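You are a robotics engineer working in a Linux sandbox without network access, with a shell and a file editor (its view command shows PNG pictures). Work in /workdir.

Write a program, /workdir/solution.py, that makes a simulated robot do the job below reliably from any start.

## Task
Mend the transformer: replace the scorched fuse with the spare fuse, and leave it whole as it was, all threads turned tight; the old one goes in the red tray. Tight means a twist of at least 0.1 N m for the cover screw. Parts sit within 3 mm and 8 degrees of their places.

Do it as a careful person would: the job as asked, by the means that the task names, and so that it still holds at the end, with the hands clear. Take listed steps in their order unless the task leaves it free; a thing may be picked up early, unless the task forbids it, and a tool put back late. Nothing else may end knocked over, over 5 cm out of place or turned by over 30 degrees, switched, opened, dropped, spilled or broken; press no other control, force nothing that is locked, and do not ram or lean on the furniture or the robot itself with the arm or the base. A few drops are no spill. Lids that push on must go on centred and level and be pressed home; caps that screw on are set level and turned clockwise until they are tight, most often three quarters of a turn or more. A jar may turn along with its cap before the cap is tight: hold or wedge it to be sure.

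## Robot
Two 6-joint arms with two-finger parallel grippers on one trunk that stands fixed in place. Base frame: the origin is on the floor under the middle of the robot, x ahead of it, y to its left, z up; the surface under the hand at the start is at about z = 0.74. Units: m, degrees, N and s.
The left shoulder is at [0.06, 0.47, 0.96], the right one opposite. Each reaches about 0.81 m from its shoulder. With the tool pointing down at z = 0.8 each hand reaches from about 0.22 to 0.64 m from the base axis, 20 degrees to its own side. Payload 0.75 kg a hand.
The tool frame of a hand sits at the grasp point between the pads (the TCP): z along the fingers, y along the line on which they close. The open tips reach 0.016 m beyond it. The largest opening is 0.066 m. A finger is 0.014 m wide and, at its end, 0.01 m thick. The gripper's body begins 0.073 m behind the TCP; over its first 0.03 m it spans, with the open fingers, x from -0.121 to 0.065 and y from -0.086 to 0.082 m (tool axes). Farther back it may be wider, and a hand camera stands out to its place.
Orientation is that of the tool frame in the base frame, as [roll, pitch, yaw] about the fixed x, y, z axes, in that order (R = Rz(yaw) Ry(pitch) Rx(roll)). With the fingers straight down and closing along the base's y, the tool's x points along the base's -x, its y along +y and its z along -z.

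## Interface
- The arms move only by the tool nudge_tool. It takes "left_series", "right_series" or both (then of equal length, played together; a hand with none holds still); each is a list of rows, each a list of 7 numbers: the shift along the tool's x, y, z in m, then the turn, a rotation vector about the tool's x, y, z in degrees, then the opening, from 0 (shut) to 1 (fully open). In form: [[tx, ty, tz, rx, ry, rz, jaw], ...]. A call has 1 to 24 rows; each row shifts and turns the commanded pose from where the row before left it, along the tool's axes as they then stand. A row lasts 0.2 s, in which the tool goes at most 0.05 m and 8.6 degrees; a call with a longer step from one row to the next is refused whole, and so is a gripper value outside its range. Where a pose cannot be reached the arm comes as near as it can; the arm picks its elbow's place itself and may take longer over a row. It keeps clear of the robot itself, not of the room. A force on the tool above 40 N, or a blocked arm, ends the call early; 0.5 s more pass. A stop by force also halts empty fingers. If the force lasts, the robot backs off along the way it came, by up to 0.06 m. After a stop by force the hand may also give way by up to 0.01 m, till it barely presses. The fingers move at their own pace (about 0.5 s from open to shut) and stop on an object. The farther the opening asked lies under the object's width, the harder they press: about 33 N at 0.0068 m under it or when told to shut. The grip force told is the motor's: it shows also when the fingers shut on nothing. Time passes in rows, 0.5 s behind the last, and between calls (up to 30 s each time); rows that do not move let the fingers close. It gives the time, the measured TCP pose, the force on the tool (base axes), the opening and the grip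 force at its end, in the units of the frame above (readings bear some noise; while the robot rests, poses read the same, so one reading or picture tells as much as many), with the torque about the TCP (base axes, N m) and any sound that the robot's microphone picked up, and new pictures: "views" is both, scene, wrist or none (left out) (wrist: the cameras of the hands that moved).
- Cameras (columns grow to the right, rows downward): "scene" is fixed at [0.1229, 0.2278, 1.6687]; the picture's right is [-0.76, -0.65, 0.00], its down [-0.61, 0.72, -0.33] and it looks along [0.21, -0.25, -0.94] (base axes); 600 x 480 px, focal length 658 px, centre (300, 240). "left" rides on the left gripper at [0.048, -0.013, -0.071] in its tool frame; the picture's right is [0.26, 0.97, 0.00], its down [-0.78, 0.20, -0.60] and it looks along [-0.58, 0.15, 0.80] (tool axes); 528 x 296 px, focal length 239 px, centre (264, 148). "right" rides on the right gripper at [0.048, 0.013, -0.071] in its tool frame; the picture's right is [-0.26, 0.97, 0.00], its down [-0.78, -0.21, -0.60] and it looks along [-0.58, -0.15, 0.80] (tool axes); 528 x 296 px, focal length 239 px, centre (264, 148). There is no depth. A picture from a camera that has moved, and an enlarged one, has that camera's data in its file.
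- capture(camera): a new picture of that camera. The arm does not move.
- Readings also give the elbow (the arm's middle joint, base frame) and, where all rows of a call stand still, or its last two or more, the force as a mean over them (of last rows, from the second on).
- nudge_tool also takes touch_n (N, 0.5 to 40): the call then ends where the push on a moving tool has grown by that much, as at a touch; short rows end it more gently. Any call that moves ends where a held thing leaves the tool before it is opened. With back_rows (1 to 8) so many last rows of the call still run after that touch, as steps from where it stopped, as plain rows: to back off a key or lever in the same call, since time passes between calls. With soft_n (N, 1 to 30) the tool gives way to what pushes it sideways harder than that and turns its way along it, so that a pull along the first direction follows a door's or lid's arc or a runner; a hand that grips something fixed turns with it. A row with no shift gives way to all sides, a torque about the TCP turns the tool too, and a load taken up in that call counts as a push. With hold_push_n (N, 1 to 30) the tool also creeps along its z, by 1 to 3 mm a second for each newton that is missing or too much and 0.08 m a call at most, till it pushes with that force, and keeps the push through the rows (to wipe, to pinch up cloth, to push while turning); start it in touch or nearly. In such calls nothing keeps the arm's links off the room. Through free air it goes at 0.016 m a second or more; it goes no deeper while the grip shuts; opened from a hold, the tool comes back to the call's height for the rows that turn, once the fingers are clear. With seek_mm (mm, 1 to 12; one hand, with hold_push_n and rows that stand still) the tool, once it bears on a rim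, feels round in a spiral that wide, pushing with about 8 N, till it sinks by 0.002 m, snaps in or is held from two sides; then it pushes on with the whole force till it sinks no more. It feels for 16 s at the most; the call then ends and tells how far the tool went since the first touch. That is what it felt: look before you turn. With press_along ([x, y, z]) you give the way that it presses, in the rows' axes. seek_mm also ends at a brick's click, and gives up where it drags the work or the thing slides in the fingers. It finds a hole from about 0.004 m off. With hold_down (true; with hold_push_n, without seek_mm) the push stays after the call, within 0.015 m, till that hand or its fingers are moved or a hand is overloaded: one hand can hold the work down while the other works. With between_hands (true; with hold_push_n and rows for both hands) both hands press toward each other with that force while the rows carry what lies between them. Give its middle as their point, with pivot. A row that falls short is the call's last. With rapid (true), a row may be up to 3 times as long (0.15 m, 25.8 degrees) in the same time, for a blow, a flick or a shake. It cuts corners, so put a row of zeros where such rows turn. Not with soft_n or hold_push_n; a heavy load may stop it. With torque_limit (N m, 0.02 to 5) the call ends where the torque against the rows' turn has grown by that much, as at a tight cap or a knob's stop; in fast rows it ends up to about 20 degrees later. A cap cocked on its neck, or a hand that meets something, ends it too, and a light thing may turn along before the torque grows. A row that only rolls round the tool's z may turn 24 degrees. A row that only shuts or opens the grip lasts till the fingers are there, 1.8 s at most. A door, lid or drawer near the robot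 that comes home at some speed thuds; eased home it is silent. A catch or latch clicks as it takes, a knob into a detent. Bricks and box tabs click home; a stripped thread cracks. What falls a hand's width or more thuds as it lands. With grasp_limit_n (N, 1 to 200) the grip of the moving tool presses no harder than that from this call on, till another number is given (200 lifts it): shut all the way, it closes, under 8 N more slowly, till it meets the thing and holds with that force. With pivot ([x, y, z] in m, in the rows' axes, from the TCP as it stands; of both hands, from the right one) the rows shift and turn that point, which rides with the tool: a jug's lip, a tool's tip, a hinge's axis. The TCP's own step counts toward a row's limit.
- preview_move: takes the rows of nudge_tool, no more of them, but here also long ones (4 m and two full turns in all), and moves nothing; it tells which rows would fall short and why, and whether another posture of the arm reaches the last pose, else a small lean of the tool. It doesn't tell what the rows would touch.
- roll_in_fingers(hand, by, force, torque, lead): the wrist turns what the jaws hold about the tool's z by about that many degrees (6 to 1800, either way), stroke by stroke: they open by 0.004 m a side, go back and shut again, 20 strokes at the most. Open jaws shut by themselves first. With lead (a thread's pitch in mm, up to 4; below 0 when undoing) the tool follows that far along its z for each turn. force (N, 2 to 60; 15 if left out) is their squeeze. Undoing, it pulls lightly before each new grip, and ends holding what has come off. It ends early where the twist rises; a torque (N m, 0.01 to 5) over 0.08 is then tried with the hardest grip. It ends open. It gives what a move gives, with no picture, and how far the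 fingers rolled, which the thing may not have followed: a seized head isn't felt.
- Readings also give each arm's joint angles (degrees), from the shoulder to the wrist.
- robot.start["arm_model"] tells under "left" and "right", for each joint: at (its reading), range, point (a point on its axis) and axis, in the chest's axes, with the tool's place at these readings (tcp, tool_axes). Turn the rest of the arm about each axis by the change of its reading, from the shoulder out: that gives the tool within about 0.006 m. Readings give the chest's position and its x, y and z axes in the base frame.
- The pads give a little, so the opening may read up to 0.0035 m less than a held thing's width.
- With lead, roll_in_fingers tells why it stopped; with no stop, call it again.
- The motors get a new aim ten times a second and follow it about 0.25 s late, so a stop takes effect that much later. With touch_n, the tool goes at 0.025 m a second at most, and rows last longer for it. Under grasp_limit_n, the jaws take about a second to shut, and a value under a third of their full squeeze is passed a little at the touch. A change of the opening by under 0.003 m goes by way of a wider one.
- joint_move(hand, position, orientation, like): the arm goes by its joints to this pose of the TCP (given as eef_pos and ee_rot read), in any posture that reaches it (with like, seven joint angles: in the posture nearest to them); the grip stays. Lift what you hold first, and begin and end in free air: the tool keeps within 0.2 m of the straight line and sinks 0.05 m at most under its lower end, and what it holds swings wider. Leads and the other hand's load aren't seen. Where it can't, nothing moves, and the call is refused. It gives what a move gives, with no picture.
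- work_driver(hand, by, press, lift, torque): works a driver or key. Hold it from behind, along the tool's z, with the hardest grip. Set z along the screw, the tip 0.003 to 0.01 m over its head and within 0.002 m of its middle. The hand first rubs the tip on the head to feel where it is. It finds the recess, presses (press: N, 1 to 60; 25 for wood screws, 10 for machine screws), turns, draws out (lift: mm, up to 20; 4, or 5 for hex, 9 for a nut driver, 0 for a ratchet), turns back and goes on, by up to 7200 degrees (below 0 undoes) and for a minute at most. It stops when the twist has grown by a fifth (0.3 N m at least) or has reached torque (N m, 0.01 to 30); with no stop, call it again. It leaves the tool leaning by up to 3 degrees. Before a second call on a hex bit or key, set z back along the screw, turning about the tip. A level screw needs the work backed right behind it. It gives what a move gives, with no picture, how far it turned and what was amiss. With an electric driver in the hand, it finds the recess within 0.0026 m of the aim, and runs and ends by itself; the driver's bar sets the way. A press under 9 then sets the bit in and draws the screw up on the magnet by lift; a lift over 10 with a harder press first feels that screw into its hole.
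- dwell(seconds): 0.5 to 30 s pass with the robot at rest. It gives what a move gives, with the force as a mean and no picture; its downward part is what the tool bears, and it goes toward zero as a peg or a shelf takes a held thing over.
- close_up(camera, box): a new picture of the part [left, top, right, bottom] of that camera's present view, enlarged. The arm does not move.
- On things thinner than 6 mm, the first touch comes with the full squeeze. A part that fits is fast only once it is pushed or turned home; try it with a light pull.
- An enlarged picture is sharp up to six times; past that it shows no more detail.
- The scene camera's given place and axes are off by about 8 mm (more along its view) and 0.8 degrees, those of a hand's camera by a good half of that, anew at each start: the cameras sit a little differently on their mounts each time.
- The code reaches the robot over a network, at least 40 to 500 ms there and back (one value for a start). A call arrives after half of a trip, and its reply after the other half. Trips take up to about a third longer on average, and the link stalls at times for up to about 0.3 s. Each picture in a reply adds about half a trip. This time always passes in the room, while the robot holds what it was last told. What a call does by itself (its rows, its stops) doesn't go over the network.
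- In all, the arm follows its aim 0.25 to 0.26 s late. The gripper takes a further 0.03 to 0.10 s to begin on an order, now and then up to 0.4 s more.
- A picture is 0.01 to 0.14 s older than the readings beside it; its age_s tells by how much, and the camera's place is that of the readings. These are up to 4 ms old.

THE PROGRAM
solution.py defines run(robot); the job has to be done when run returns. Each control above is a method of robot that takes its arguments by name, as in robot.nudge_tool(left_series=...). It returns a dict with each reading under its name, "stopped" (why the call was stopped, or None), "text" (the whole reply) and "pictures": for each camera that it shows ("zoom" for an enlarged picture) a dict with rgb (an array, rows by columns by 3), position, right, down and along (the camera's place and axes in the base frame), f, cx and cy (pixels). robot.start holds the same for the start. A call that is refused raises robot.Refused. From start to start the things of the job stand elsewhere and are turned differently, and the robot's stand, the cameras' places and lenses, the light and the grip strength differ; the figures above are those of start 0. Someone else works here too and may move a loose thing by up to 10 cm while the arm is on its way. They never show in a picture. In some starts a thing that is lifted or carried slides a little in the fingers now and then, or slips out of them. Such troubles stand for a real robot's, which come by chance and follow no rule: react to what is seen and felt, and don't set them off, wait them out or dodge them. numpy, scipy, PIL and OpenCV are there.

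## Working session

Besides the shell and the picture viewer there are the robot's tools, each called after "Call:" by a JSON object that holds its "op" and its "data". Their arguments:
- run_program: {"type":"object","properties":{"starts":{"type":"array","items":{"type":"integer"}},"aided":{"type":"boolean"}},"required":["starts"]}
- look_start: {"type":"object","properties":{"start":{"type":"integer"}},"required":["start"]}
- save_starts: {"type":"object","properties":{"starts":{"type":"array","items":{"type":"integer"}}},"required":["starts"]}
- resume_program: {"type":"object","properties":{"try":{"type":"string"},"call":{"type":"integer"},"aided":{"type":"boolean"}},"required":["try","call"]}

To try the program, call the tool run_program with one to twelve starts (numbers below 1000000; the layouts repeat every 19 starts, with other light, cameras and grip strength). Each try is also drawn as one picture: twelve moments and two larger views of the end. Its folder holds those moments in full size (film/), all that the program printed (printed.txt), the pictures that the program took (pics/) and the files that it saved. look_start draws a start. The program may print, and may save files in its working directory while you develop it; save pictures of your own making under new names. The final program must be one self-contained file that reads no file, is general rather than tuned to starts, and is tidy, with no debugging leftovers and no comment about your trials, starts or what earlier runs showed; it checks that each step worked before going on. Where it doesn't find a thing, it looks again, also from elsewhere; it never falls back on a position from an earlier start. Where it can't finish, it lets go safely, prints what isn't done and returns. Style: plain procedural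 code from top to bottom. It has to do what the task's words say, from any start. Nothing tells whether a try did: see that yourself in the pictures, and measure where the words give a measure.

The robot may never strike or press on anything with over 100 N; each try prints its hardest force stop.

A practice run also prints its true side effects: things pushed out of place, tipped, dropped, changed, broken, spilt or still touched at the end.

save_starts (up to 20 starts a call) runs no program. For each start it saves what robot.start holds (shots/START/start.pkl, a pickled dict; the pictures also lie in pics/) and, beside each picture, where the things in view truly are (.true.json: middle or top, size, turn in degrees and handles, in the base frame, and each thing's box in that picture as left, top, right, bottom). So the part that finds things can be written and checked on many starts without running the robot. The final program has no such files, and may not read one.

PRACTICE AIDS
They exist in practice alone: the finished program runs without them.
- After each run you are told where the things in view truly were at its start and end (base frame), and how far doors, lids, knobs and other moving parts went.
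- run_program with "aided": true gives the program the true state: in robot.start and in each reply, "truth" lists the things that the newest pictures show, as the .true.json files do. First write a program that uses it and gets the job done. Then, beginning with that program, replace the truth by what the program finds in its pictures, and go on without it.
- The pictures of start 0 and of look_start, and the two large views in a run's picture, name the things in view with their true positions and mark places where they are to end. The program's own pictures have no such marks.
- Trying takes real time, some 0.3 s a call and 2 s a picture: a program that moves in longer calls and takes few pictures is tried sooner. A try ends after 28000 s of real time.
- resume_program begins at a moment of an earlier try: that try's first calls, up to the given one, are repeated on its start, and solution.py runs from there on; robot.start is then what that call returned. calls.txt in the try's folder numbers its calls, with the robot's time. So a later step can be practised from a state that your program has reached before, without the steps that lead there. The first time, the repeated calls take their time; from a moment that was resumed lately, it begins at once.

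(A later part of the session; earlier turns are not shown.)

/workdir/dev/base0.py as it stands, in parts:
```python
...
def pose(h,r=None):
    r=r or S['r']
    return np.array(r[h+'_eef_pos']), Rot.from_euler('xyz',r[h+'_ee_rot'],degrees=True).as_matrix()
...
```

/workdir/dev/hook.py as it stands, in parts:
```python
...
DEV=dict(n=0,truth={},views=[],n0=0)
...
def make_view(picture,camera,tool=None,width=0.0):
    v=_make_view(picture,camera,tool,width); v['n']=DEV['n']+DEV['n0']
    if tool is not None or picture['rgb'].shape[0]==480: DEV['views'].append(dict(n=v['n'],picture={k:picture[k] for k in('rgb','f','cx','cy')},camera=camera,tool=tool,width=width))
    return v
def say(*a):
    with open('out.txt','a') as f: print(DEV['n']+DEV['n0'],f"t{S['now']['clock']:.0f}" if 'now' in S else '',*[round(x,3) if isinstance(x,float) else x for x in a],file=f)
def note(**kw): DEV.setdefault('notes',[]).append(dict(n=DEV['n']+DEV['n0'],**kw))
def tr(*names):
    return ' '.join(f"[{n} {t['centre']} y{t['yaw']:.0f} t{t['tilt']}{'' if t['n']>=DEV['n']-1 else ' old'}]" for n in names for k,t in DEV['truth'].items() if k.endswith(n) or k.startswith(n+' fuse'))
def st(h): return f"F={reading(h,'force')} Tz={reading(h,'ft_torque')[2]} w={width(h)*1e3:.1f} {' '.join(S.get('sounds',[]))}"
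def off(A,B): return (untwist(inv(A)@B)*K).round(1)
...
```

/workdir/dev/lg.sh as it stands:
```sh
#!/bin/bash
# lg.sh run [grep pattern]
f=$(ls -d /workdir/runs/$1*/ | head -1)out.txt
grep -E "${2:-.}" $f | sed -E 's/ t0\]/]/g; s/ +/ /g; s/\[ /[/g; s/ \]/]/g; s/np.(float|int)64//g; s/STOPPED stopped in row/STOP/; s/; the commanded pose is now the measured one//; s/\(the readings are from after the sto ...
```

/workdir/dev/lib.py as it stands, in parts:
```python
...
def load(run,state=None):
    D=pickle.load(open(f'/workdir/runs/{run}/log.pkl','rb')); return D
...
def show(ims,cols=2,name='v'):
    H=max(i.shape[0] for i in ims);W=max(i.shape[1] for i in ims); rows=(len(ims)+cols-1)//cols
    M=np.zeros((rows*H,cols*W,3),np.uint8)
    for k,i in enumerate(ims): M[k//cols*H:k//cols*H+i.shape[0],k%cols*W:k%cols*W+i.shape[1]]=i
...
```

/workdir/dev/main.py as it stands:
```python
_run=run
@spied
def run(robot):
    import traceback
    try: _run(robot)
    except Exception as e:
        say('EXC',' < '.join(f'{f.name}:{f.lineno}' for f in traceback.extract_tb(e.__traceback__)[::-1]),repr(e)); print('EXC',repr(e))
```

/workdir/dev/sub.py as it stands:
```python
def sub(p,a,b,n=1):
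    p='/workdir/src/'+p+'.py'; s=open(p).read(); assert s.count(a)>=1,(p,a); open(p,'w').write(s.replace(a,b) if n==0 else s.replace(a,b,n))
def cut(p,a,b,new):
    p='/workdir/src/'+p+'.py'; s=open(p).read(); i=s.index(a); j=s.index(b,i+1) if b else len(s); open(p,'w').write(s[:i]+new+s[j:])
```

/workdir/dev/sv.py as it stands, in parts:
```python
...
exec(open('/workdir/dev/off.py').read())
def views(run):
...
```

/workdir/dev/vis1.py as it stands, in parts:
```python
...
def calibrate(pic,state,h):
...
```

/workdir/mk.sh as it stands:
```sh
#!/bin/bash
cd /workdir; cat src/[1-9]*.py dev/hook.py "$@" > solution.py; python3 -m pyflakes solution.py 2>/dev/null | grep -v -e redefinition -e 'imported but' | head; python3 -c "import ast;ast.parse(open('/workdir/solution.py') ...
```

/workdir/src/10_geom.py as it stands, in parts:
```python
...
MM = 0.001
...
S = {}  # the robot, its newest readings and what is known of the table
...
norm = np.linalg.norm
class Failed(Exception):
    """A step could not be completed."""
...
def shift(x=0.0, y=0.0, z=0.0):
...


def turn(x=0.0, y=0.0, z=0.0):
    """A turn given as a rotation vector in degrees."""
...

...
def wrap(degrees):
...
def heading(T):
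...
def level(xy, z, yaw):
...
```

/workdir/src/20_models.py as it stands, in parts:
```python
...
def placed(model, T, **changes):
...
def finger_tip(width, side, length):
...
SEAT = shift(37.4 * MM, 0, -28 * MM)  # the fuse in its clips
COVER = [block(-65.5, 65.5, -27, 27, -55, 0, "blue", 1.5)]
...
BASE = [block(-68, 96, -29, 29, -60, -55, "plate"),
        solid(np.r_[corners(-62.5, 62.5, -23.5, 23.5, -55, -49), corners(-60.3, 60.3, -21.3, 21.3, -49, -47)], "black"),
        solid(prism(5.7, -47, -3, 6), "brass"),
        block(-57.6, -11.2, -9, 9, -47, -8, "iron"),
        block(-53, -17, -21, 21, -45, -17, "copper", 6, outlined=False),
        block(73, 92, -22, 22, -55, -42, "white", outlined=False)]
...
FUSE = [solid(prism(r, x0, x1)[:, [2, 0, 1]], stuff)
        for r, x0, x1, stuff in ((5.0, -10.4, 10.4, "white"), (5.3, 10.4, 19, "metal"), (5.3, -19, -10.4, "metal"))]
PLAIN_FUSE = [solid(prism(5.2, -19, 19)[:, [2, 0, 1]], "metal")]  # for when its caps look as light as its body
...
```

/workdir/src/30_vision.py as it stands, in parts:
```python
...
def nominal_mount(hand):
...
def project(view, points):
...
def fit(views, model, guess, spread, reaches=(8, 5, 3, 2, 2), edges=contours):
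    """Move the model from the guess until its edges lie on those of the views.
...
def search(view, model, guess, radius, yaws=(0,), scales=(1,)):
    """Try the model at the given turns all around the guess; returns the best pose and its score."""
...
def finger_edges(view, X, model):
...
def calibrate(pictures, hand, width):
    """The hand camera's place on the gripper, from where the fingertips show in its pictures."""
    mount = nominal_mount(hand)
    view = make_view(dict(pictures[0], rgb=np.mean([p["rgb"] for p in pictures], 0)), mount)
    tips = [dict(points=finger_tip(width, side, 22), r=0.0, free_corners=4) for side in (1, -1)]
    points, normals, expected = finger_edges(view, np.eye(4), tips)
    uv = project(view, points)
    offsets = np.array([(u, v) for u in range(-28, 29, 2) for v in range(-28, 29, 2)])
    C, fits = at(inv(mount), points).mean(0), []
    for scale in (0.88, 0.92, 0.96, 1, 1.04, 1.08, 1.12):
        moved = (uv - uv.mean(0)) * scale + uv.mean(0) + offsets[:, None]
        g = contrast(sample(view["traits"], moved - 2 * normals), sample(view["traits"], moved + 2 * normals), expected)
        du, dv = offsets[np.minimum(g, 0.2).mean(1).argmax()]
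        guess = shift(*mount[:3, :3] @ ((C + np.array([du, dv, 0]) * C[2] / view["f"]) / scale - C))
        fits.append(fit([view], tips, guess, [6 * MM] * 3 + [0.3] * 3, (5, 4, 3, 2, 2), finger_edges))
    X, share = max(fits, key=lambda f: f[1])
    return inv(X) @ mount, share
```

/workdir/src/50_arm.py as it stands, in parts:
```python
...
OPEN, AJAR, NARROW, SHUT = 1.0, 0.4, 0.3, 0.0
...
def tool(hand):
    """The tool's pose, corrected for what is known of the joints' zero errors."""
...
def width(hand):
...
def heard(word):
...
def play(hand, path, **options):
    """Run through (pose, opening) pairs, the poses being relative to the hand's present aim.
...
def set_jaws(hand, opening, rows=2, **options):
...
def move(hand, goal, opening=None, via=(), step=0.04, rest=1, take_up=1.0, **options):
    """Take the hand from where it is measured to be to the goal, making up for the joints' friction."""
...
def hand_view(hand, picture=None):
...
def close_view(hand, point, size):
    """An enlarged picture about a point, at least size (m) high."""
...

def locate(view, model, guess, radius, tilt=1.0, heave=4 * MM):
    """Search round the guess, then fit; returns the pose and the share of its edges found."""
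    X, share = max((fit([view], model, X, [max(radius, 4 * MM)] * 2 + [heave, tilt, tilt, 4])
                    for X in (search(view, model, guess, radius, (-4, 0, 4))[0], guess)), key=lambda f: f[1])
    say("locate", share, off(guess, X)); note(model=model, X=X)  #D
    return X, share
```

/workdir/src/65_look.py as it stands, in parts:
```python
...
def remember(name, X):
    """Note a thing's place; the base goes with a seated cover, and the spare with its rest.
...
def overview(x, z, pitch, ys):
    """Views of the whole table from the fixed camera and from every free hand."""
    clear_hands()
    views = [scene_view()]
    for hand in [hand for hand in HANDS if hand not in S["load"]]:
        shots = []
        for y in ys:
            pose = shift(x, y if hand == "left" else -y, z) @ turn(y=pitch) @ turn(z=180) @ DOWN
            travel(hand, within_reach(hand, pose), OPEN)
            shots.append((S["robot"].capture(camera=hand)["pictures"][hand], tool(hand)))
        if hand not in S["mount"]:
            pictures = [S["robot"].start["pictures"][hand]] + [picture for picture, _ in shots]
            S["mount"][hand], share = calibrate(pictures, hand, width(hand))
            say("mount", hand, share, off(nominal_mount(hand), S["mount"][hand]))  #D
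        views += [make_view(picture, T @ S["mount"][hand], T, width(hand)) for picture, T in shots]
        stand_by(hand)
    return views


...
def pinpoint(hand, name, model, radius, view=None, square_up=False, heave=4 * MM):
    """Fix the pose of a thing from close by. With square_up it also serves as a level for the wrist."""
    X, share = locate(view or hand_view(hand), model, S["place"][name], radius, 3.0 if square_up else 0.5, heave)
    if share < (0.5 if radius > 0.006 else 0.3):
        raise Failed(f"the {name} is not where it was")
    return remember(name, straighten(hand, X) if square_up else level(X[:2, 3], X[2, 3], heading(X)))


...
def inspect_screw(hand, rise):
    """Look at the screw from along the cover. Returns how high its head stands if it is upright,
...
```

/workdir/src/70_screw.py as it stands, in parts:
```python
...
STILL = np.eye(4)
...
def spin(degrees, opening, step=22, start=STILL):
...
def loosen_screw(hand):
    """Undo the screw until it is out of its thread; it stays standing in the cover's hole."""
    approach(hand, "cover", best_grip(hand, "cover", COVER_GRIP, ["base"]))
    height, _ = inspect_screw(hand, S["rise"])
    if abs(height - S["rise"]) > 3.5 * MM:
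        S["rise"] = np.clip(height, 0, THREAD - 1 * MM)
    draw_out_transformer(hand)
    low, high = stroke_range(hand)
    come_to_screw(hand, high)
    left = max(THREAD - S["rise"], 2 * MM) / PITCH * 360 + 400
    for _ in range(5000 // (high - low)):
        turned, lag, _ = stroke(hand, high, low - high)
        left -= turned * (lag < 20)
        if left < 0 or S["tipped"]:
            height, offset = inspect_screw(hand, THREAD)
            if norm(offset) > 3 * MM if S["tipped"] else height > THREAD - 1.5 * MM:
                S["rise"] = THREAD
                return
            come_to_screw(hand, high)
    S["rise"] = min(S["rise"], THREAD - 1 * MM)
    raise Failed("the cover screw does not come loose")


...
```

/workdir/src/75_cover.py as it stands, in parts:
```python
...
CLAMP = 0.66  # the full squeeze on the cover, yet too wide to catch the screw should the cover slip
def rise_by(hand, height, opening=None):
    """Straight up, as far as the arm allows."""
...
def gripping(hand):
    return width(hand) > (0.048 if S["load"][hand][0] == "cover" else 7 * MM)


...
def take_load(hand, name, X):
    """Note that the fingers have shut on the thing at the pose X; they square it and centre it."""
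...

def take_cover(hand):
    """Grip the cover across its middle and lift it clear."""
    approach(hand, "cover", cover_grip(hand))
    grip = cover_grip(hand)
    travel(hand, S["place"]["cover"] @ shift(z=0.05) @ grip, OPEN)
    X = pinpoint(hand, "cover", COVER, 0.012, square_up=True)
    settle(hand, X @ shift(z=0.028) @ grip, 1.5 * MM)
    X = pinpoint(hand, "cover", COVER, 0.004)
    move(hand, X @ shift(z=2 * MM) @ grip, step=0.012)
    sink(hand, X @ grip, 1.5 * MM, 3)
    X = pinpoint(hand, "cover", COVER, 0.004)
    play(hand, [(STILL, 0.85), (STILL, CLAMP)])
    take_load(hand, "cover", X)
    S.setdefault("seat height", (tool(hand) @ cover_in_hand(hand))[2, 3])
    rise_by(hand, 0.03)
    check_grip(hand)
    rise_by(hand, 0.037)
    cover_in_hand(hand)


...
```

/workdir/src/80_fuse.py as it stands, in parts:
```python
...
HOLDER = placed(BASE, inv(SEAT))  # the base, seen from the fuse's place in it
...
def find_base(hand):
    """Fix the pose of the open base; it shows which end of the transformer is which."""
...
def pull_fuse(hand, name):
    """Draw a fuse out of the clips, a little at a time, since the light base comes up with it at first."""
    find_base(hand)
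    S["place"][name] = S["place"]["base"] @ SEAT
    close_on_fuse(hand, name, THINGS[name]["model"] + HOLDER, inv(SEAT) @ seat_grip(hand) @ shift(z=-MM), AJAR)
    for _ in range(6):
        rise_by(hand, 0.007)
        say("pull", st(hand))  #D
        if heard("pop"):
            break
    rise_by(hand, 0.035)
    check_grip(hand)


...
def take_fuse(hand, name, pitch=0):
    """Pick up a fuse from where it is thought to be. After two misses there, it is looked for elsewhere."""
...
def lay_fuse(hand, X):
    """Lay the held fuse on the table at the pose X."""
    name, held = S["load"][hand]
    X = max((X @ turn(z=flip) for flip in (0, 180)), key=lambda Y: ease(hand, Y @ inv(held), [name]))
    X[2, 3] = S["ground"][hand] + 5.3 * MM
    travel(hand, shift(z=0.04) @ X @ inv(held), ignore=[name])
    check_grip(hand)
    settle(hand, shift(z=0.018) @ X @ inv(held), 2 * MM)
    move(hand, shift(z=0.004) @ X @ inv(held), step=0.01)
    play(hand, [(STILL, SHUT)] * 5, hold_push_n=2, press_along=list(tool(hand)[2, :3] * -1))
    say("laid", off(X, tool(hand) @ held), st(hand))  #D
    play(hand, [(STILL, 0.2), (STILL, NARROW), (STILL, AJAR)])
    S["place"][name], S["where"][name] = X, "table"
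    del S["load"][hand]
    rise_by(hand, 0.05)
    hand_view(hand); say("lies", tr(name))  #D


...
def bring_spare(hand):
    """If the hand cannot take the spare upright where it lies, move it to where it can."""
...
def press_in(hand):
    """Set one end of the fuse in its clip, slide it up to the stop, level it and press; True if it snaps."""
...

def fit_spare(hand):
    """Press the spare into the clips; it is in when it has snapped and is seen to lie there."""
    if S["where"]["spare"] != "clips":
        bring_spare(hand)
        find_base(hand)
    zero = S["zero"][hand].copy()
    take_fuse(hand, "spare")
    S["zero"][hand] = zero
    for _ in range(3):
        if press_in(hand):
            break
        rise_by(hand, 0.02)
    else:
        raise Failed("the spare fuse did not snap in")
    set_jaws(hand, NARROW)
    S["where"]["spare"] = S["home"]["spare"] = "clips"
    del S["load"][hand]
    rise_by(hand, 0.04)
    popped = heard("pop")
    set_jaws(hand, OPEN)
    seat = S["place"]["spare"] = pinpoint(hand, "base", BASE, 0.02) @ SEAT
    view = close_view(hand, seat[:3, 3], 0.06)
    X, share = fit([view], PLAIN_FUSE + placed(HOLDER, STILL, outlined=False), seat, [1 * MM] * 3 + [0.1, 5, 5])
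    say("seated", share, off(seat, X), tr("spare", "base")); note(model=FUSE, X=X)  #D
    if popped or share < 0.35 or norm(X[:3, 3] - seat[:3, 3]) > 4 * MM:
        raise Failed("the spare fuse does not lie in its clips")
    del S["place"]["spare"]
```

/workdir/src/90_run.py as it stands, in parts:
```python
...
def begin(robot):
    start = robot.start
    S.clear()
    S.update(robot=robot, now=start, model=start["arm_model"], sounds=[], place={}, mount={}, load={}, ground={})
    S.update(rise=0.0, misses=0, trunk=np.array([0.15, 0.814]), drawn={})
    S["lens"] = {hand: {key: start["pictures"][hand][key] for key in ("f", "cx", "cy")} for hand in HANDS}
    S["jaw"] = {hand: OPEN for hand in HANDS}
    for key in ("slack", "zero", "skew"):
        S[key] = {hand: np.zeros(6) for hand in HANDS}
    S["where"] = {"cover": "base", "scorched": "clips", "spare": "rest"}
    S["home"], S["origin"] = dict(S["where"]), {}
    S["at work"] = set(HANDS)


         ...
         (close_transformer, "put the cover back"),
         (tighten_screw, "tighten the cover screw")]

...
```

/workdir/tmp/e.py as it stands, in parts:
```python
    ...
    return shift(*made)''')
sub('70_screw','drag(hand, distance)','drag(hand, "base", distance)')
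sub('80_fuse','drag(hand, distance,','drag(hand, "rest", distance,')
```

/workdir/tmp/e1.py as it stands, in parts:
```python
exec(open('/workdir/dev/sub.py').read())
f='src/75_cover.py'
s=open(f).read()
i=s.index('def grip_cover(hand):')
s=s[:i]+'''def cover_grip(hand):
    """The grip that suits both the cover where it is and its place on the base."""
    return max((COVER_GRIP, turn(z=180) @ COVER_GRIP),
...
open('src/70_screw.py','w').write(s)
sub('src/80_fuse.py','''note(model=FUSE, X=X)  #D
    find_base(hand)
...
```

View /workdir/tmp/v.png

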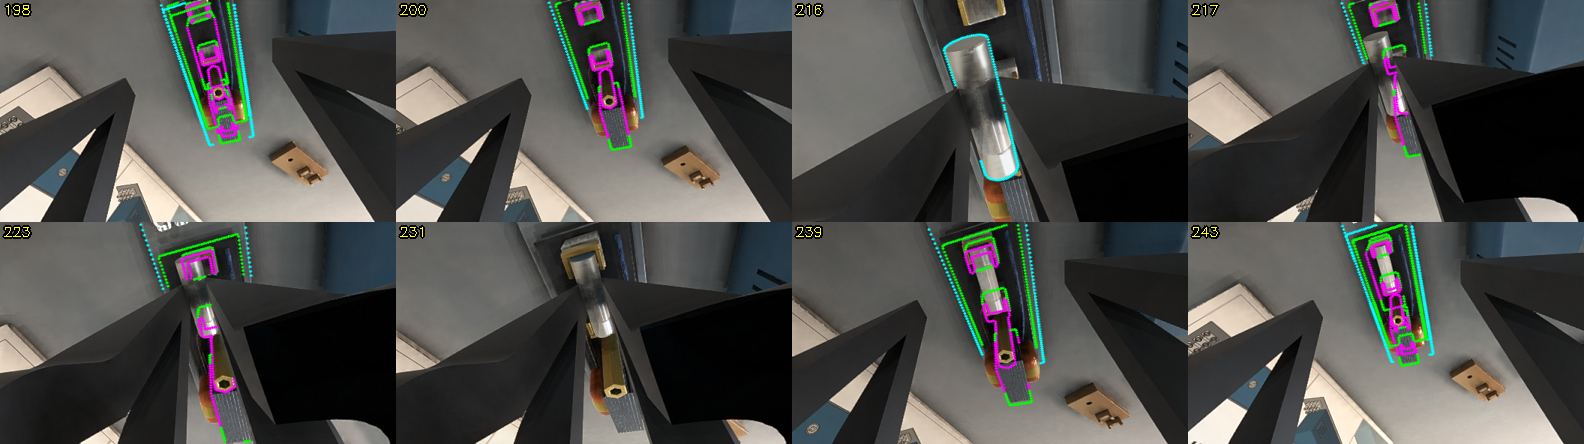

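```bash
cd /workdir && for d in runs/04[89]_*; do echo -n "$(basename $d | cut -c10-):"; grep -E ' pull ' $d/out.txt | head -6 | awk '{n++; if(/pop/){printf "%d ",n; f=1; exit}} END{if(!f) printf "none "}'; done; echo; dev/lg.sh 049_start72 'MARK|\[base' 300 | sed -E 's/^([0-9]+) t[0-9]+ ([a-zA-Z]+ ?[a-z_]*).*\[base (\[[^]]*\] y-?[0-9]+).*/\1 \2 \3/' | awk '{k=$(NF-3) $(NF-2) $NF; if(k!=l) print; l=k}' | tr '\n' ';'; echo; dev/lg.sh 049_start77 'locate|TROUBLE|recognise|relay|lies|laid|shut' 120 | sed -n '/relay/,$p' | grep -B3 -E 'TROUBLE|lies' | cut -c1-100
```

```text
54:4 57:4 58:4 59:3 60:3 61:3 62:4 63:3 64:4 65:3 66:3 67:3 68:3 69:3 70:3 71:4 72:3 73:5 74:3 75:3 76:4 77:4 
0 t0 MARK find_things;15 t23 MARK open_transformer;36 stroke  [.338, -.156, .768] y-155;77 stroke  [.338, -.157, .768] y-155;112 stroke  [.338, -.156, .768] y-155;155 t257 MARK bin_old_fuse;160 base  [.338, -.156, .768] y-155;188 t304 MARK fit_spare;278 base  [.334, -.159, .768] y-154;309 press  [.338, -.156, .768] y-154;318 seated  [.338, -.157, .768] y-154;318 t542 MARK close_transformer;323 base  [.338, -.157, .768] y-154;364 t597 MARK tighten_screw;386 stroke  [.339, -.157, .768] y-154;394 stroke  [.339, -.155, .769] y-154;403 stroke  [.337, -.15, .768] y-160;411 stroke  [.333, -.143, .768] y-167;419 stroke  [.334, -.143, .769] y-167;429 stroke  [.335, -.134, .769] y-173;438 stroke  [.334, -.132, .769] y-174;455 stroke  [.333, -.129, .769] y-177;
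192 t345 locate .513 [.1 .1 .3 -.8 .1 .]
193 t347 shut F=[1.1, 1.6, 3.5] Tz=0.03 w=8.7 
199 t358 laid [.3 1. 1.7 .1 -.1 .1] F=[-1.9, -2.1, 6.0] Tz=-.14 w=8.7 
202 t362 lies [spare [.306, -.301, .745] y-171 t9]
--
207 t367 locate .719 [.1 .1 .3 .1 .1 -.1]
210 t377 recognise spare [(0.66), (0.08), (0.0), (0.0)] [.31 -.31 .74]
212 t381 locate .0 [20.8 1.4 . -. -. -4.]
212 t381 TROUBLE fit_spare the spare is not where it was [cover [.295, -.135, .767] y-13] [base [.31
--
223 t405 recognise spare [(0.71), (0.1), (0.0), (0.0), (0.0)] [.32 -.24 .74]
225 t410 recognise spare [(0.6), (0.08), (0.0), (0.0), (0.0)] [.32 -.24 .74]
227 t414 locate .484 [4.6 1.3 -2.7 . . -4.4]
229 t418 TROUBLE fit_spare the spare is not where it was [cover [.295, -.135, .767] y-13] [base [.31
--
247 t478 recognise rest [(0.6)] [.31 .08 .76]
249 t482 locate .568 [1.5 -7.9 1.8 -1. -1.2 -.4]
252 t489 locate .462 [1.3 3.4 -2.7 . .2 1.4]
252 t489 TROUBLE fit_spare the spare is not where it was [cover [.295, -.135, .767] y-13] [base [.31
--
258 t518 locate .579 [-2.8 .5 .2 3.3 -.1 .2]
260 t521 locate .472 [6.4 1.2 -.4 . .1 .4]
274 t545 recognise spare [(0.9), (0.84), (0.74), (0.59), (0.54), (0.52)] [.32 -.28 .74]
274 t545 TROUBLE fit_spare the spare is not where it was [cover [.295, -.135, .767] y-13] [base [.31
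```

```bash
cd /workdir && dev/lg.sh 049_start72 'land|stroke|lag|sight|feel|inspect|STOP|SHORT' 150 | sed -n '/^36[5-9]/,/^45/p' | sed -E 's/\[screw //; s/\[base/b/; s/ t[0-9]+ / /' | head -44; python3 dev/sv.py 049_start77 4 0.75 210 212 225 227 229 252 276 278
```

```text
369 inspect 5.77 [.26 .39] [.351, -.151, .802] y-37] [cover [.351, -.15, .772] y-154]
369 stroke range ((0.06820000000000001), (-160), (80))
375 sight [.06 .25] 24 [.351, -.151, .802] y-37]
377 feel 1.359 F=[.4, .5, 8.0] Tz=-.02 w=26.1 
380 sight [.21 -.48] 24 [.351, -.151, .802] y-37]
383 land [-1.2 1. 2.] F=[-4.2, -4.4, 2.2] Tz=0.08 w=26.1 
384 land [-.9 .5 2.] F=[3.5, 4.1, -2.6] Tz=0.05 w=26.1 
386 stroke True 238.906 F=[-3.2, -4.4, 1.7] Tz=0.12 w=9.7 [.351, -.151, .801] y84] b [.339, -.157, .768] y-154]
389 sight [.6 .2] 57 [.351, -.151, .801] y83]
389 lag 1.906 rise 5.336 
391 land [-2.4 .6 1.8] F=[-5.3, -6.4, 4.4] Tz=0.02 w=26.5 
392 land [.2 -.5 1.9] F=[2.3, 2.3, -1.8] Tz=0.01 w=26.5 
394 stroke True 238.594 F=[-3.4, -3.0, 1.9] Tz=0.15 w=9.5 [.352, -.149, .801] y-154] b [.339, -.155, .769] y-154]
397 sight [.73 .38] 0 [.352, -.149, .801] y-155]
397 lag 1.594 rise 4.674 
400 land [-.8 1.9 1.7] F=[-.6, -2.0, 5.8] Tz=0.05 w=26.5 
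401 land [.9 1.1 1.7] F=[4.6, 6.6, -3.0] Tz=0.04 w=26.3 
403 stroke True 238.079 F=[-.8, .9, 5.8] Tz=0.13 w=9.5 [.35, -.145, .8] y-38] b [.337, -.15, .768] y-160]
406 sight [-.33 -.7] 27 [.35, -.145, .8] y-39]
406 lag 4.921 rise 4.012 
409 land [.8 -.3 .6] F=[.8, .1, 3.2] Tz=0.01 w=26.5 
411 stroke True 238.385 F=[-.6, .7, 5.8] Tz=0.04 w=9.6 [.347, -.14, .799] y83] b [.333, -.143, .768] y-167]
414 sight [.47 -.55] 72 [.347, -.14, .799] y82]
414 lag 13.385 rise 3.35 
417 land [-1.5 -.4 1.4] F=[-4.4, -5.3, 6.1] Tz=0.03 w=26.2 
419 stroke True 239.282 F=[-1.0, -2.3, 4.3] Tz=0.11 w=9.6 [.347, -.14, .799] y-156] b [.334, -.143, .769] y-167]
422 sight [.15 .1] 12 [.347, -.14, .799] y-156]
422 lag .718 rise 2.685 
425 land [-1.6 2.2 1.2] F=[-4.8, -5.7, 11.6] Tz=-.02 w=26.6 
426 land [-1.3 1.8 1.2] F=[-2.2, -2.7, -.2] Tz=0.03 w=26.9 
427 land [.2 -.6 1.] F=[-.1, .4, -1.6] Tz=0.07 w=26.9 
429 stroke True 238.441 F=[-3.3, 1.1, 3.7] Tz=0.08 w=9.4 [.349, -.133, .798] y-40 t1] b [.335, -.134, .769] y-173 t1]
432 sight [.18 .22] 39 [.348, -.132, .798] y-40]
432 lag 4.559 rise 2.023 
435 land [1.7 -.7 -.9] F=[-2.9, -4.1, 3.4] Tz=-.02 w=26.8 
436 land [.3 -.5 .9] F=[-6.1, -7.0, 1.5] Tz=0.0 w=26.8 
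438 stroke True 238.722 F=[-2.3, -3.5, 7.3] Tz=0.13 w=9.6 [.348, -.13, .798] y82] b [.334, -.132, .769] y-174]
441 sight [.68 .47] 75 [.348, -.131, .797] y81]
441 lag 4.722 rise 1.36 
444 land [-1.5 1.4 .8] F=[-3.5, -4.3, 6.3] Tz=-.01 w=26.6 
445 land [-.2 .9 .9] F=[-1.3, -.6, -.2] Tz=0.08 w=26.6 
447 stroke True 239.177 F=[-.5, -1.0, 8.9] Tz=0.07 w=9.6 [.348, -.13, .797] y-155] b [.334, -.132, .768] y-174]
450 sight [-.09 -.31] 21 [.348, -.13, .797] y-156]Traceback (most recent call last):
  File "/workdir/dev/sv.py", line 9, in <module>
    v=V[n]; im=cv2.resize(v['rgb'],None,fx=s,fy=s,interpolation=cv2.INTER_CUBIC)
      ~^^^
KeyError: 229
```

View /workdir/tmp/v.png

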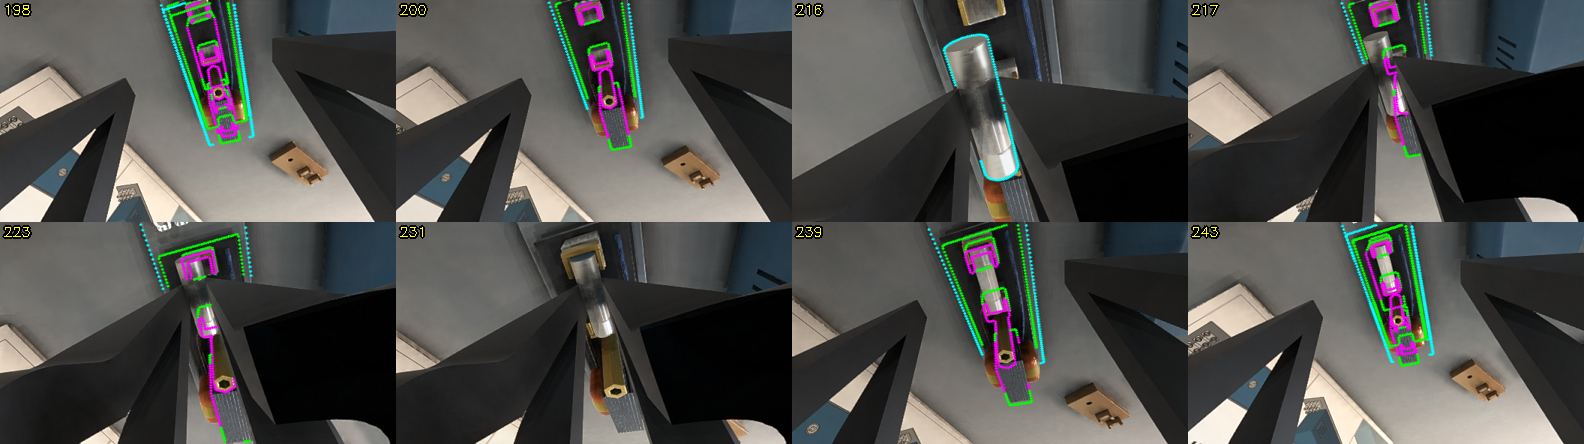

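```bash
cd /workdir && python3 dev/sv.py 049_start77 4 0.75 210 212 225 227 247 252 276 278
```

```text
(no output)
```

View /workdir/tmp/v.png

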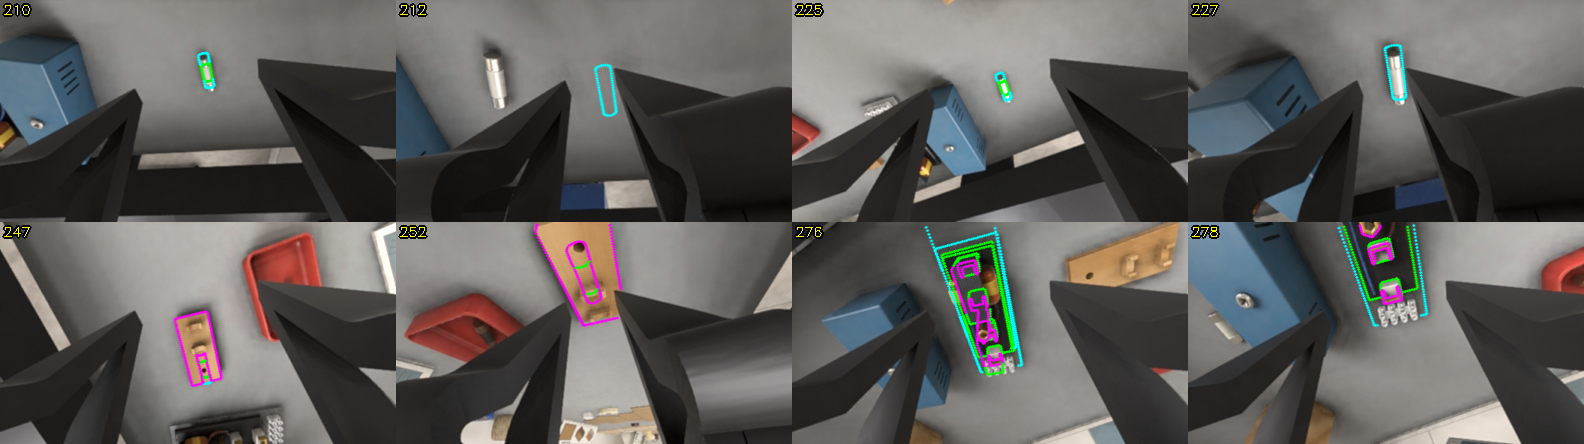

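```bash
cd /workdir && cat > dev/h2.py <<'EOF'
exec(open('/workdir/dev/sv.py').read().split("if __name__")[0])
for run,n,M,tilt in (('049_start77',227,PLAIN_FUSE,.5),('049_start77',227,FUSE,.5),('049_start71',239,BASE,.5),('049_start71',239,BASE,3),('049_start71',239,BASE+placed(PLAIN_FUSE,SEAT,outlined=False),3),('049_start71',29,COVER,.5)):
    V,N=views(run); X0=[t['X'] for t in N if t['n']==n and 'model' in t][0]; G=level(X0[:2,3],X0[2,3],heading(X0))
    r=sorted(((round(s,2),tuple(off(G,X))) for X,s in (fit([V[n]],M,G@shift(x,0,z),[.012,.012,.004,tilt,tilt,4]) for z in (-.005,0,.005) for x in (-.005,0,.005))),reverse=True)
    print(run,n,len(M),tilt,[(q[0],np.array(q[1])) for q in (r[0],r[4])])
EOF
python3 dev/h2.py; python3 dev/sv.py 049_start71 4 0.75 266 274 278 297
```

```text
049_start77 227 1 0.5 [(np.float64(0.64), array([-2.2,  0.1, -3.4, -0. , -0. , -0.9])), (np.float64(0.58), array([ 4.9, -0.1, -3.9, -0. ,  0. , -0.4]))]
049_start77 227 3 0.5 [(np.float64(0.6), array([ 3.3,  0.1,  1.7, -0. ,  0. , -0.3])), (np.float64(0.56), array([ 4.5,  0.1, -0.1, -0. , -0. , -0.7]))]
049_start71 239 14 0.5 [(np.float64(0.74), array([ 4.9, -0.1,  0.3, -0. ,  0.3, -0. ])), (np.float64(0.5), array([-1. , -0.3,  0.9,  0.2,  0.4, -0.1]))]
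049_start71 239 14 3 [(np.float64(0.74), array([ 4.9, -0.1,  0.3, -0.1,  0.3, -0. ])), (np.float64(0.51), array([-0.7,  0.7, -1. , -1. , -1.4,  0.1]))]
049_start71 239 15 3 [(np.float64(0.79), array([ 4.9, -0.1,  0.3, -0.1,  0.3, -0. ])), (np.float64(0.53), array([-0.6,  0.6, -1. , -0.9, -1.3,  0.1]))]
049_start71 29 1 0.5 [(np.float64(1.0), array([ 5.9, -0. ,  4.3, -0. ,  0.1, -2.5])), (np.float64(1.0), array([ 5.9, -0.1,  4.3, -0. ,  0.1, -2.5]))]
```

View /workdir/tmp/v.png

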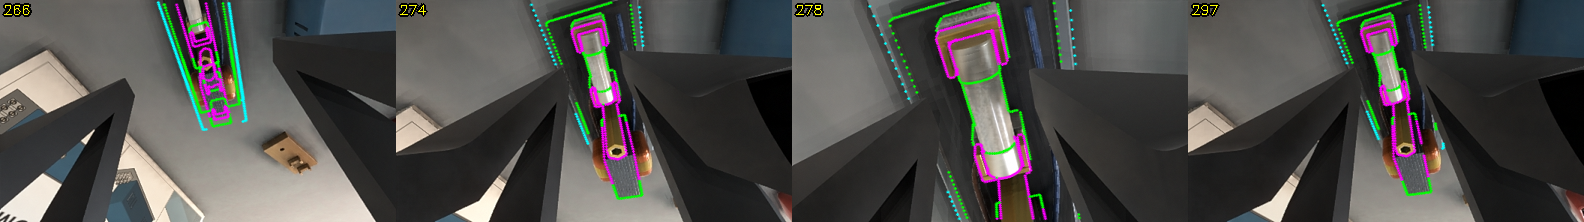

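```bash
cd /workdir && for d in runs/04[89]_*; do r=$(basename $d); h=$(grep -m1 ' hand ' $d/out.txt | awk '{print $4}'); echo "$(echo $r | cut -c10-) $(dev/lg.sh $r "mount $h" | cut -d' ' -f5-) feel $(dev/lg.sh $r ' feel ' | awk '{printf "%.1f ",$4}') atz $(dev/lg.sh $r 'at fuse|shut' | awk '/at fuse/{z=$7} /shut/{printf "%s ",z}' | tr -d ']')"; done
```

```text
54 1.0 [-.1 3.1 -3.2 -. -. -.] feel -0.1 -0.1 0.1 1.2  atz 
57 1.0 [.4 .9 14.1 -.2 -. .] feel 1.2 0.9  atz 
58 .987 [1.4 1.1 -11.1 -. . .2] feel 0.7 1.1  atz 
59 .989 [-2.5 -2.4 -2.6 -. . .2] feel 1.3 0.8  atz 
60 1.0 [-2.1 -2.3 -4.4 .1 . -.] feel 0.6 0.8  atz 
61 1.0 [6.6 -.4 -3.6 .1 . .4] feel 1.1 1.0  atz 
62 1.0 [.7 -2.6 3.3 -.1 -. .4] feel 0.7 -0.1  atz 
63 1.0 [.5 1.1 9.8 -.1 .1 -.1] feel 0.6 0.3  atz 
64 1.0 [-8.5 .1 -1.2 -.1 . -.1] feel 0.4 0.6  atz 
65 1.0 [-3.3 3. -7.7 -.1 . .1] feel 0.8 0.4  atz 
66 1.0 [-2.9 -.2 -2.1 -. .1 -.3] feel 1.7 1.0  atz -.62 .35 -.04 
67 1.0 [-4. 1.9 2.7 -. -.1 .4] feel 0.6 0.5  atz 1.03 3.62 
68 1.0 [-3.7 5.8 3.7 -.1 -.1 .2] feel 0.5 0.5  atz .65 -.96 .29 
69 1.0 [4.1 2.1 -4.2 . -.1 .3] feel 0.1 -0.1 -0.0 -0.2  atz .35 -1.5 -.39 
70 1.0 [-2.7 1.4 2.6 -. . .1] feel 1.1 1.3  atz -.45 2.16 
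71 .614 [-2.7 5.9 10.8 -.1 . -.1] feel -5.7  atz .81 -1.4 -1.04 -.05 -.94 -1.22 -1.24 
72 1.0 [-1. .5 6. -. . .1] feel 0.7 1.4  atz -.73 1.12 -.3 
73 1.0 [-2.4 -.8 2.2 -.1 -. -.5] feel 0.6 1.0 2.1  atz -1.27 -1.42 
74 1.0 [-3.5 1.6 4.7 -.1 .1 -.1] feel 0.2 -0.2  atz 1.21 -.44 -7.02 -.42 
75 1.0 [.3 -.2 2.6 -.1 .1 .] feel 1.1 0.5  atz -.44 1.26 
76 1.0 [-1.5 2.2 -9.4 -. . -.4] feel 0.2 0.8  atz 2.25 -.91 
77 1.0 [-. -.2 .8 -.1 .1 -.3] feel 0.7 0.9  atz -1.28 -1.1 -.98 
```

```bash
cd /workdir && grep -h ' mount ' runs/04[789]*/out.txt | awk '{print $5}' | sort -n | head -5 | tr '\n' ' '; cat > dev/h4.py <<'EOF'
exec(open('/workdir/dev/sv.py').read().split("if __name__")[0])
D=pickle.load(open(glob.glob('/workdir/runs/049_start71*/views.pkl')[0],'rb'))
print([(d['n'],d['tool'] is not None and round(d['tool'][1,3],2),d['width']) for d in D['views'][:8]])
pics=[d['picture'] for d in D['views'][3:5]]
p0=dict(pics[0],rgb=cv2.imread(sorted(glob.glob('/workdir/runs/049_start71/pics/*right*.png'))[0])[...,::-1]); print(sorted(os.listdir('/workdir/runs/049_start71/pics'))[:8])
ims=[]
for P in ([p0]+pics,pics,pics[:1]):
    M,s=calibrate(P,'right',D['views'][3]['width']); print(s,off(nominal_mount('right'),M))
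    v=make_view(dict(P[0],rgb=np.mean([p['rgb'] for p in P],0).astype(np.uint8)),M)
    tips=[dict(points=finger_tip(0.066,side,22),r=0.0,free_corners=4) for side in (1,-1)]
    im=v['rgb'].copy()
    for u in project(v,finger_edges(v,np.eye(4),tips)[0]): cv2.circle(im,tuple(np.round(u).astype(int)),1,(0,255,0),-1)
    ims.append(im)
show(ims,3)
EOF
python3 dev/h4.py
```

```text
0.614 0.987 0.989 0.99 1.0 [(5, False, 0.0), (9, np.float64(0.32), 0.0661), (9, np.float64(0.12), 0.0661), (14, np.float64(-0.32), 0.066), (14, np.float64(-0.12), 0.066), (17, np.float64(-0.13), 0.066), (19, np.float64(-0.13), 0.066), (20, np.float64(-0.12), 0.066)]
['000_left.json', '000_left.png', '000_right.json', '000_right.png', '000_scene.json', '000_scene.png', '006_scene.json', '006_scene.png']
0.6138613861386139 [-2.7  5.9 10.8 -0.1  0.  -0.1]
0.9826086956521739 [-0.9  3.3 16.3 -0.2 -0.1  0.3]
1.0 [-0.9  3.3 16.3 -0.2 -0.1  0.3]
```

View /workdir/tmp/v.png

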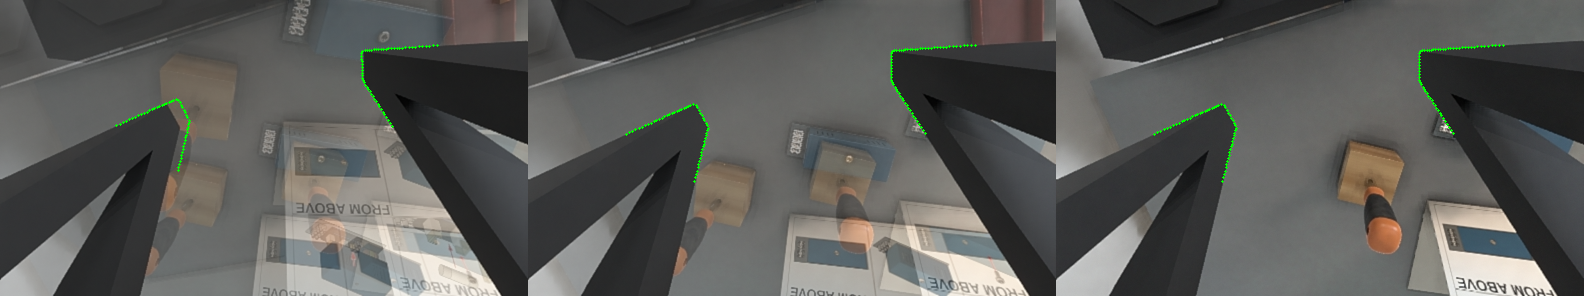

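```bash
cd /workdir && python3 - <<'EOF'
import sys; sys.path.insert(0,'dev')
from sub import *
sub('30_vision','for u in range(-28, 29, 2) for v in range(-28, 29, 2)','for u in range(-40, 41, 2) for v in range(-40, 41, 2)')
sub('30_vision','for scale in (0.88, 0.92, 0.96, 1, 1.04, 1.08, 1.12):','for scale in np.arange(0.79, 1.34, 0.03):')
sub('65_look','''            S["mount"][hand], share = calibrate(pictures, hand, width(hand))
            say("mount", hand, share, off(nominal_mount(hand), S["mount"][hand]))  #D
''','''            mount, share = max((calibrate(some, hand, width(hand)) for some in (pictures, pictures[1:2], pictures[2:])),
                               key=lambda f: round(f[1], 1))
            say("mount", hand, share, off(nominal_mount(hand), mount))  #D
            if share < 0.7:
                raise Failed(f"the {hand} camera does not show the fingertips clearly")
            S["mount"][hand] = mount
''')
cut('50_arm','def locate(','    say("locate"','''def locate(view, model, guess, radius, tilt=1.0, heave=4 * MM):
    """Search round the guess, then fit; a weak fit is tried again from places nearby.
    Returns the pose and the share of its edges found."""
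    def best(starts):
        spread = [max(radius, 4 * MM)] * 2 + [heave, tilt, tilt, 4]
        return max((fit([view], model, X, spread) for X in starts), key=lambda f: f[1])

    X, share = best([search(view, model, guess, radius, (-4, 0, 4))[0], guess])
    if share < 0.8:
        near = level(X[:2, 3], guess[2, 3], heading(guess))
        Y, better = best([near @ shift(x * MM, 0, z * heave) for x in (-5, 0, 5) for z in (-1.2, 0, 1.2)])
        if better > share + 0.05:
            say("better", share, better, off(X, Y))  #D
            X, share = Y, better
''')
sub('65_look','share < (0.5 if radius > 0.006 else 0.3)','share < (0.47 if radius > 0.006 else 0.3)')
sub('80_fuse','''    S["place"][name], S["where"][name] = X, "table"
    del S["load"][hand]
    rise_by(hand, 0.05)
''','''    S["place"][name], S["where"][name], S["home"][name] = X, "table", "table"
    del S["load"][hand]
    rise_by(hand, 0.05)
''')
sub('80_fuse','''    for _ in range(6):
        rise_by(hand, 0.007)
        say("pull", st(hand))  #D
        if heard("pop"):
            break
''','''    start = tool(hand)
    for _ in range(6):
        rise_by(hand, 0.007)
        say("pull", st(hand))  #D
        if heard("pop"):
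            break
    else:
        X, share = locate(hand_view(hand), BASE, S["place"]["base"], 0.012)
        if share < 0.47 or X[2, 3] > S["place"]["base"][2, 3] + 8 * MM:
            move(hand, start, step=0.005, touch_n=20)
            set_jaws(hand, AJAR)
            raise Failed(f"the base comes up with the {name} fuse")
''')
s=open('src/80_fuse.py').read()
s=s[:s.index('def fit_spare(')]+'''def insert_spare(hand):
    if S["where"]["spare"] != "clips":
        bring_spare(hand)
        find_base(hand)
    zero, S["snapped"] = S["zero"][hand].copy(), False
    take_fuse(hand, "spare")
    S["zero"][hand] = zero
    for _ in range(3):
        if press_in(hand):
            break
        rise_by(hand, 0.02)
    else:
        raise Failed("the spare fuse did not snap in")
    set_jaws(hand, NARROW)
    S["where"]["spare"] = S["home"]["spare"] = "clips"
    del S["load"][hand]
    rise_by(hand, 0.04)
    S["snapped"] = not heard("pop")


def spare_seated(hand):
    """Whether the spare has snapped into the clips and is seen to lie there."""
    if not S["snapped"]:
        return False
    find_base(hand)
    seat = S["place"]["spare"] = S["place"]["base"] @ SEAT
    view = close_view(hand, seat[:3, 3], 0.06)
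    X, share = fit([view], PLAIN_FUSE + placed(HOLDER, STILL, outlined=False), seat, [1 * MM] * 3 + [0.1, 5, 5])
    say("seated", share, off(seat, X), tr("spare", "base")); note(model=FUSE, X=X)  #D
    return share > 0.35 and norm(X[:3, 3] - seat[:3, 3]) < 4 * MM


def fit_spare(hand):
    if not spare_seated(hand):
        insert_spare(hand)
        if not spare_seated(hand):
            raise Failed("the spare fuse does not lie in its clips")
    del S["place"]["spare"]


'''
open('src/80_fuse.py','w').write(s)
sub('90_run','misses=0,','misses=0, snapped=False,')
sub('75_cover','''def take_cover(hand):
    """Grip the cover across its middle and lift it clear."""
''','''def grip_cover(hand):
    """Shut the fingers across the cover's middle; returns its pose."""
''')
sub('75_cover','''    play(hand, [(STILL, 0.85), (STILL, CLAMP)])
    take_load(hand, "cover", X)
''','''    play(hand, [(STILL, 0.85), (STILL, CLAMP)])
    return X


def take_cover(hand):
    take_load(hand, "cover", grip_cover(hand))
''')
s=open('src/75_cover.py').read().rstrip('\n')+'''


def turn_back(hand):
    """The loose transformer may have turned along with its screw: slide it round to face as it did."""
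    for _ in range(3):
        drift = wrap(2 * (S["facing"] - heading(S["place"]["cover"]))) / 2
        if abs(drift) < 15:
            return
        X = grip_cover(hand)
        play(hand, spin(-drift, CLAMP, 3), hold_push_n=2)
        set_jaws(hand, OPEN)
        rise_by(hand, 0.045)
        remember("cover", X @ turn(z=drift))
        inspect_screw(hand, 0.0)
    raise Failed("the transformer does not turn back")


'''
open('src/75_cover.py','w').write(s)
sub('70_screw','''    height, _ = inspect_screw(hand, S["rise"])
''','''    height, _ = inspect_screw(hand, S["rise"])
    S.setdefault("facing", heading(S["place"]["cover"]))
''')
sub('90_run','''"tighten the cover screw")]''','''"tighten the cover screw"),
         (turn_back, "leave the transformer facing as it did")]''')
EOF
tail -c 200 src/50_arm.py; grep -h seated runs/04[89]*/out.txt | awk '{printf "%s ",$4}'; dev/lg.sh 049_start74 'in hand|TROUBLE|at fuse|shut|laid|relay' 120 | grep -v 'cover in'; ./mk.sh dev/main.py
```

```text
tter > share + 0.05:
            say("better", share, better, off(X, Y))  #D
            X, share = Y, better
    say("locate", share, off(guess, X)); note(model=model, X=X)  #D
    return X, share


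0.428 0.483 0.565 0.573 0.569 0.571 0.583 0.59 0.486 0.534 0.417 0.471 0.596 0.441 0.59 0.543 0.531 0.562 0.59 0.47 0.511 163 t286 at fuse [-.56 -.06 -2.4] F=[1.1, 2.0, 3.8] Tz=0.04 w=26.1 
165 t288 at fuse [.9 1.43 1.21] F=[.1, -1.0, 2.2] Tz=0.08 w=26.1 
166 t291 shut F=[.5, -1.1, 5.0] Tz=0.01 w=8.5 
178 t311 relay -.001 left 0 [.37 .03]
191 t344 at fuse [.3 2.17 -2.12] F=[-.9, 1.9, 2.9] Tz=-.05 w=25.8 
193 t346 at fuse [-.06 .32 -.44] F=[-2.2, 6.8, 3.0] Tz=-.04 w=25.8 
194 t348 shut F=[-2.9, 7.3, 2.4] Tz=-.08 w=8.5 
196 t349 fuse in hand spare .618 1.0 [-.5 -.1 1. . .7 -.3] [1.28 .14 10.44]
200 t357 laid [1. -1.2 .3 -.3 -.1 .2] F=[-2.7, 2.3, 8.8] Tz=0.09 w=8.5 
219 t386 at fuse [3.43 .31 -20.07] F=[5.0, 6.9, 1.1] Tz=-.01 w=26.2 
221 t390 at fuse [3.79 6.08 -8.05] F=[-9.7, -16.7, 1.2] Tz=0.01 w=26.2 
223 t392 at fuse [2.96 5.88 -7.28] F=[-2.3, -4.6, 2.9] Tz=0.03 w=26.2 
225 t394 at fuse [2.88 6.01 -7.02] F=[-4.0, -6.7, 2.8] Tz=-.05 w=26.2 
227 t397 shut F=[-2.9, -5.1, 1.6] Tz=-.01 w=8.9 
229 t399 fuse in hand spare .366 .888 [-1.3 .1 .1 -. .7 .] [-4.36 -.13 13.88]
231 t404 fuse in hand spare .949 .962 [.1 -. .1 -. -.2 -.2] [-4.3 -.13 13.77]
231 t404 TROUBLE fit_spare the spare fuse is not held by its middle [cover [.356, -.128, .767] y-118] [base [.262, -.083
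236 t416 laid [1. .3 .5 .1 -.2 -.] F=[-6.3, -8.7, 4.8] Tz=0.05 w=8.9 
253 t438 at fuse [-2.02 .23 -.37] F=[-10.3, -15.6, 5.7] Tz=-.1 w=26.8 
255 t440 at fuse [-2.18 .24 -.41] F=[1.8, 2.9, 5.0] Tz=-.05 w=26.8 
257 t442 at fuse [-2.15 .24 -.42] F=[8.4, 14.2, 4.1] Tz=-.02 w=26.8 
259 t444 at fuse [-1.73 .24 -.42] F=[9.9, 16.1, 1.1] Tz=0.05 w=26.6 
261 t447 shut F=[-5.6, -6.3, 3.1] Tz=0.0 w=9.0 
263 t449 fuse in hand spare .244 .866 [1.6 . .7 -. 1.4 1.] [-1.96 -.03 11.32]
265 t452 fuse in hand spare .914 .95 [.3 .1 .7 -. -1. -.7] [-1.6 -.13 10.63]
```

```bash
cd /workdir && python3 - <<'EOF'
import sys; sys.path.insert(0,'dev')
from sub import *
sub('75_cover','''    return width(hand) > (0.048 if S["load"][hand][0] == "cover" else 7 * MM)''','''    least, most = (48, 58) if S["load"][hand][0] == "cover" else (7, 13)
    return least * MM < width(hand) < most * MM''')
sub('80_fuse','return share > 0.35 and','return share > 0.3 and')
EOF
cat > dev/g8.py <<'EOF'
_ls=loosen_screw
def loosen_screw(hand):
    _ls(hand)
    if DEV.get('once') is None: DEV['once']=1; S['facing']+=22 if S['facing']%2>1 else -22
EOF
./mk.sh dev/main.py dev/g8.py; ls tmp | head -30; ls shots | head -30 | tr '\n' ' '
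```

```text
R.pkl
a.png
basep.pkl
basep2.pkl
cr.py
e.py
e1.py
e2.py
e3.py
e4.py
e5.py
g.py
lay.py
lay2.py
lay3.py
m0.png
m1.png
m2.png
m2.py
m3.png
mont.py
montage.py
plan.py
sg.py
t1.py
t10.py
t11.py
t12.py
t13.py
t2.py
0 1 10 11 12 13 14 15 16 17 18 2 3 4 5 6 7 8 9 
```

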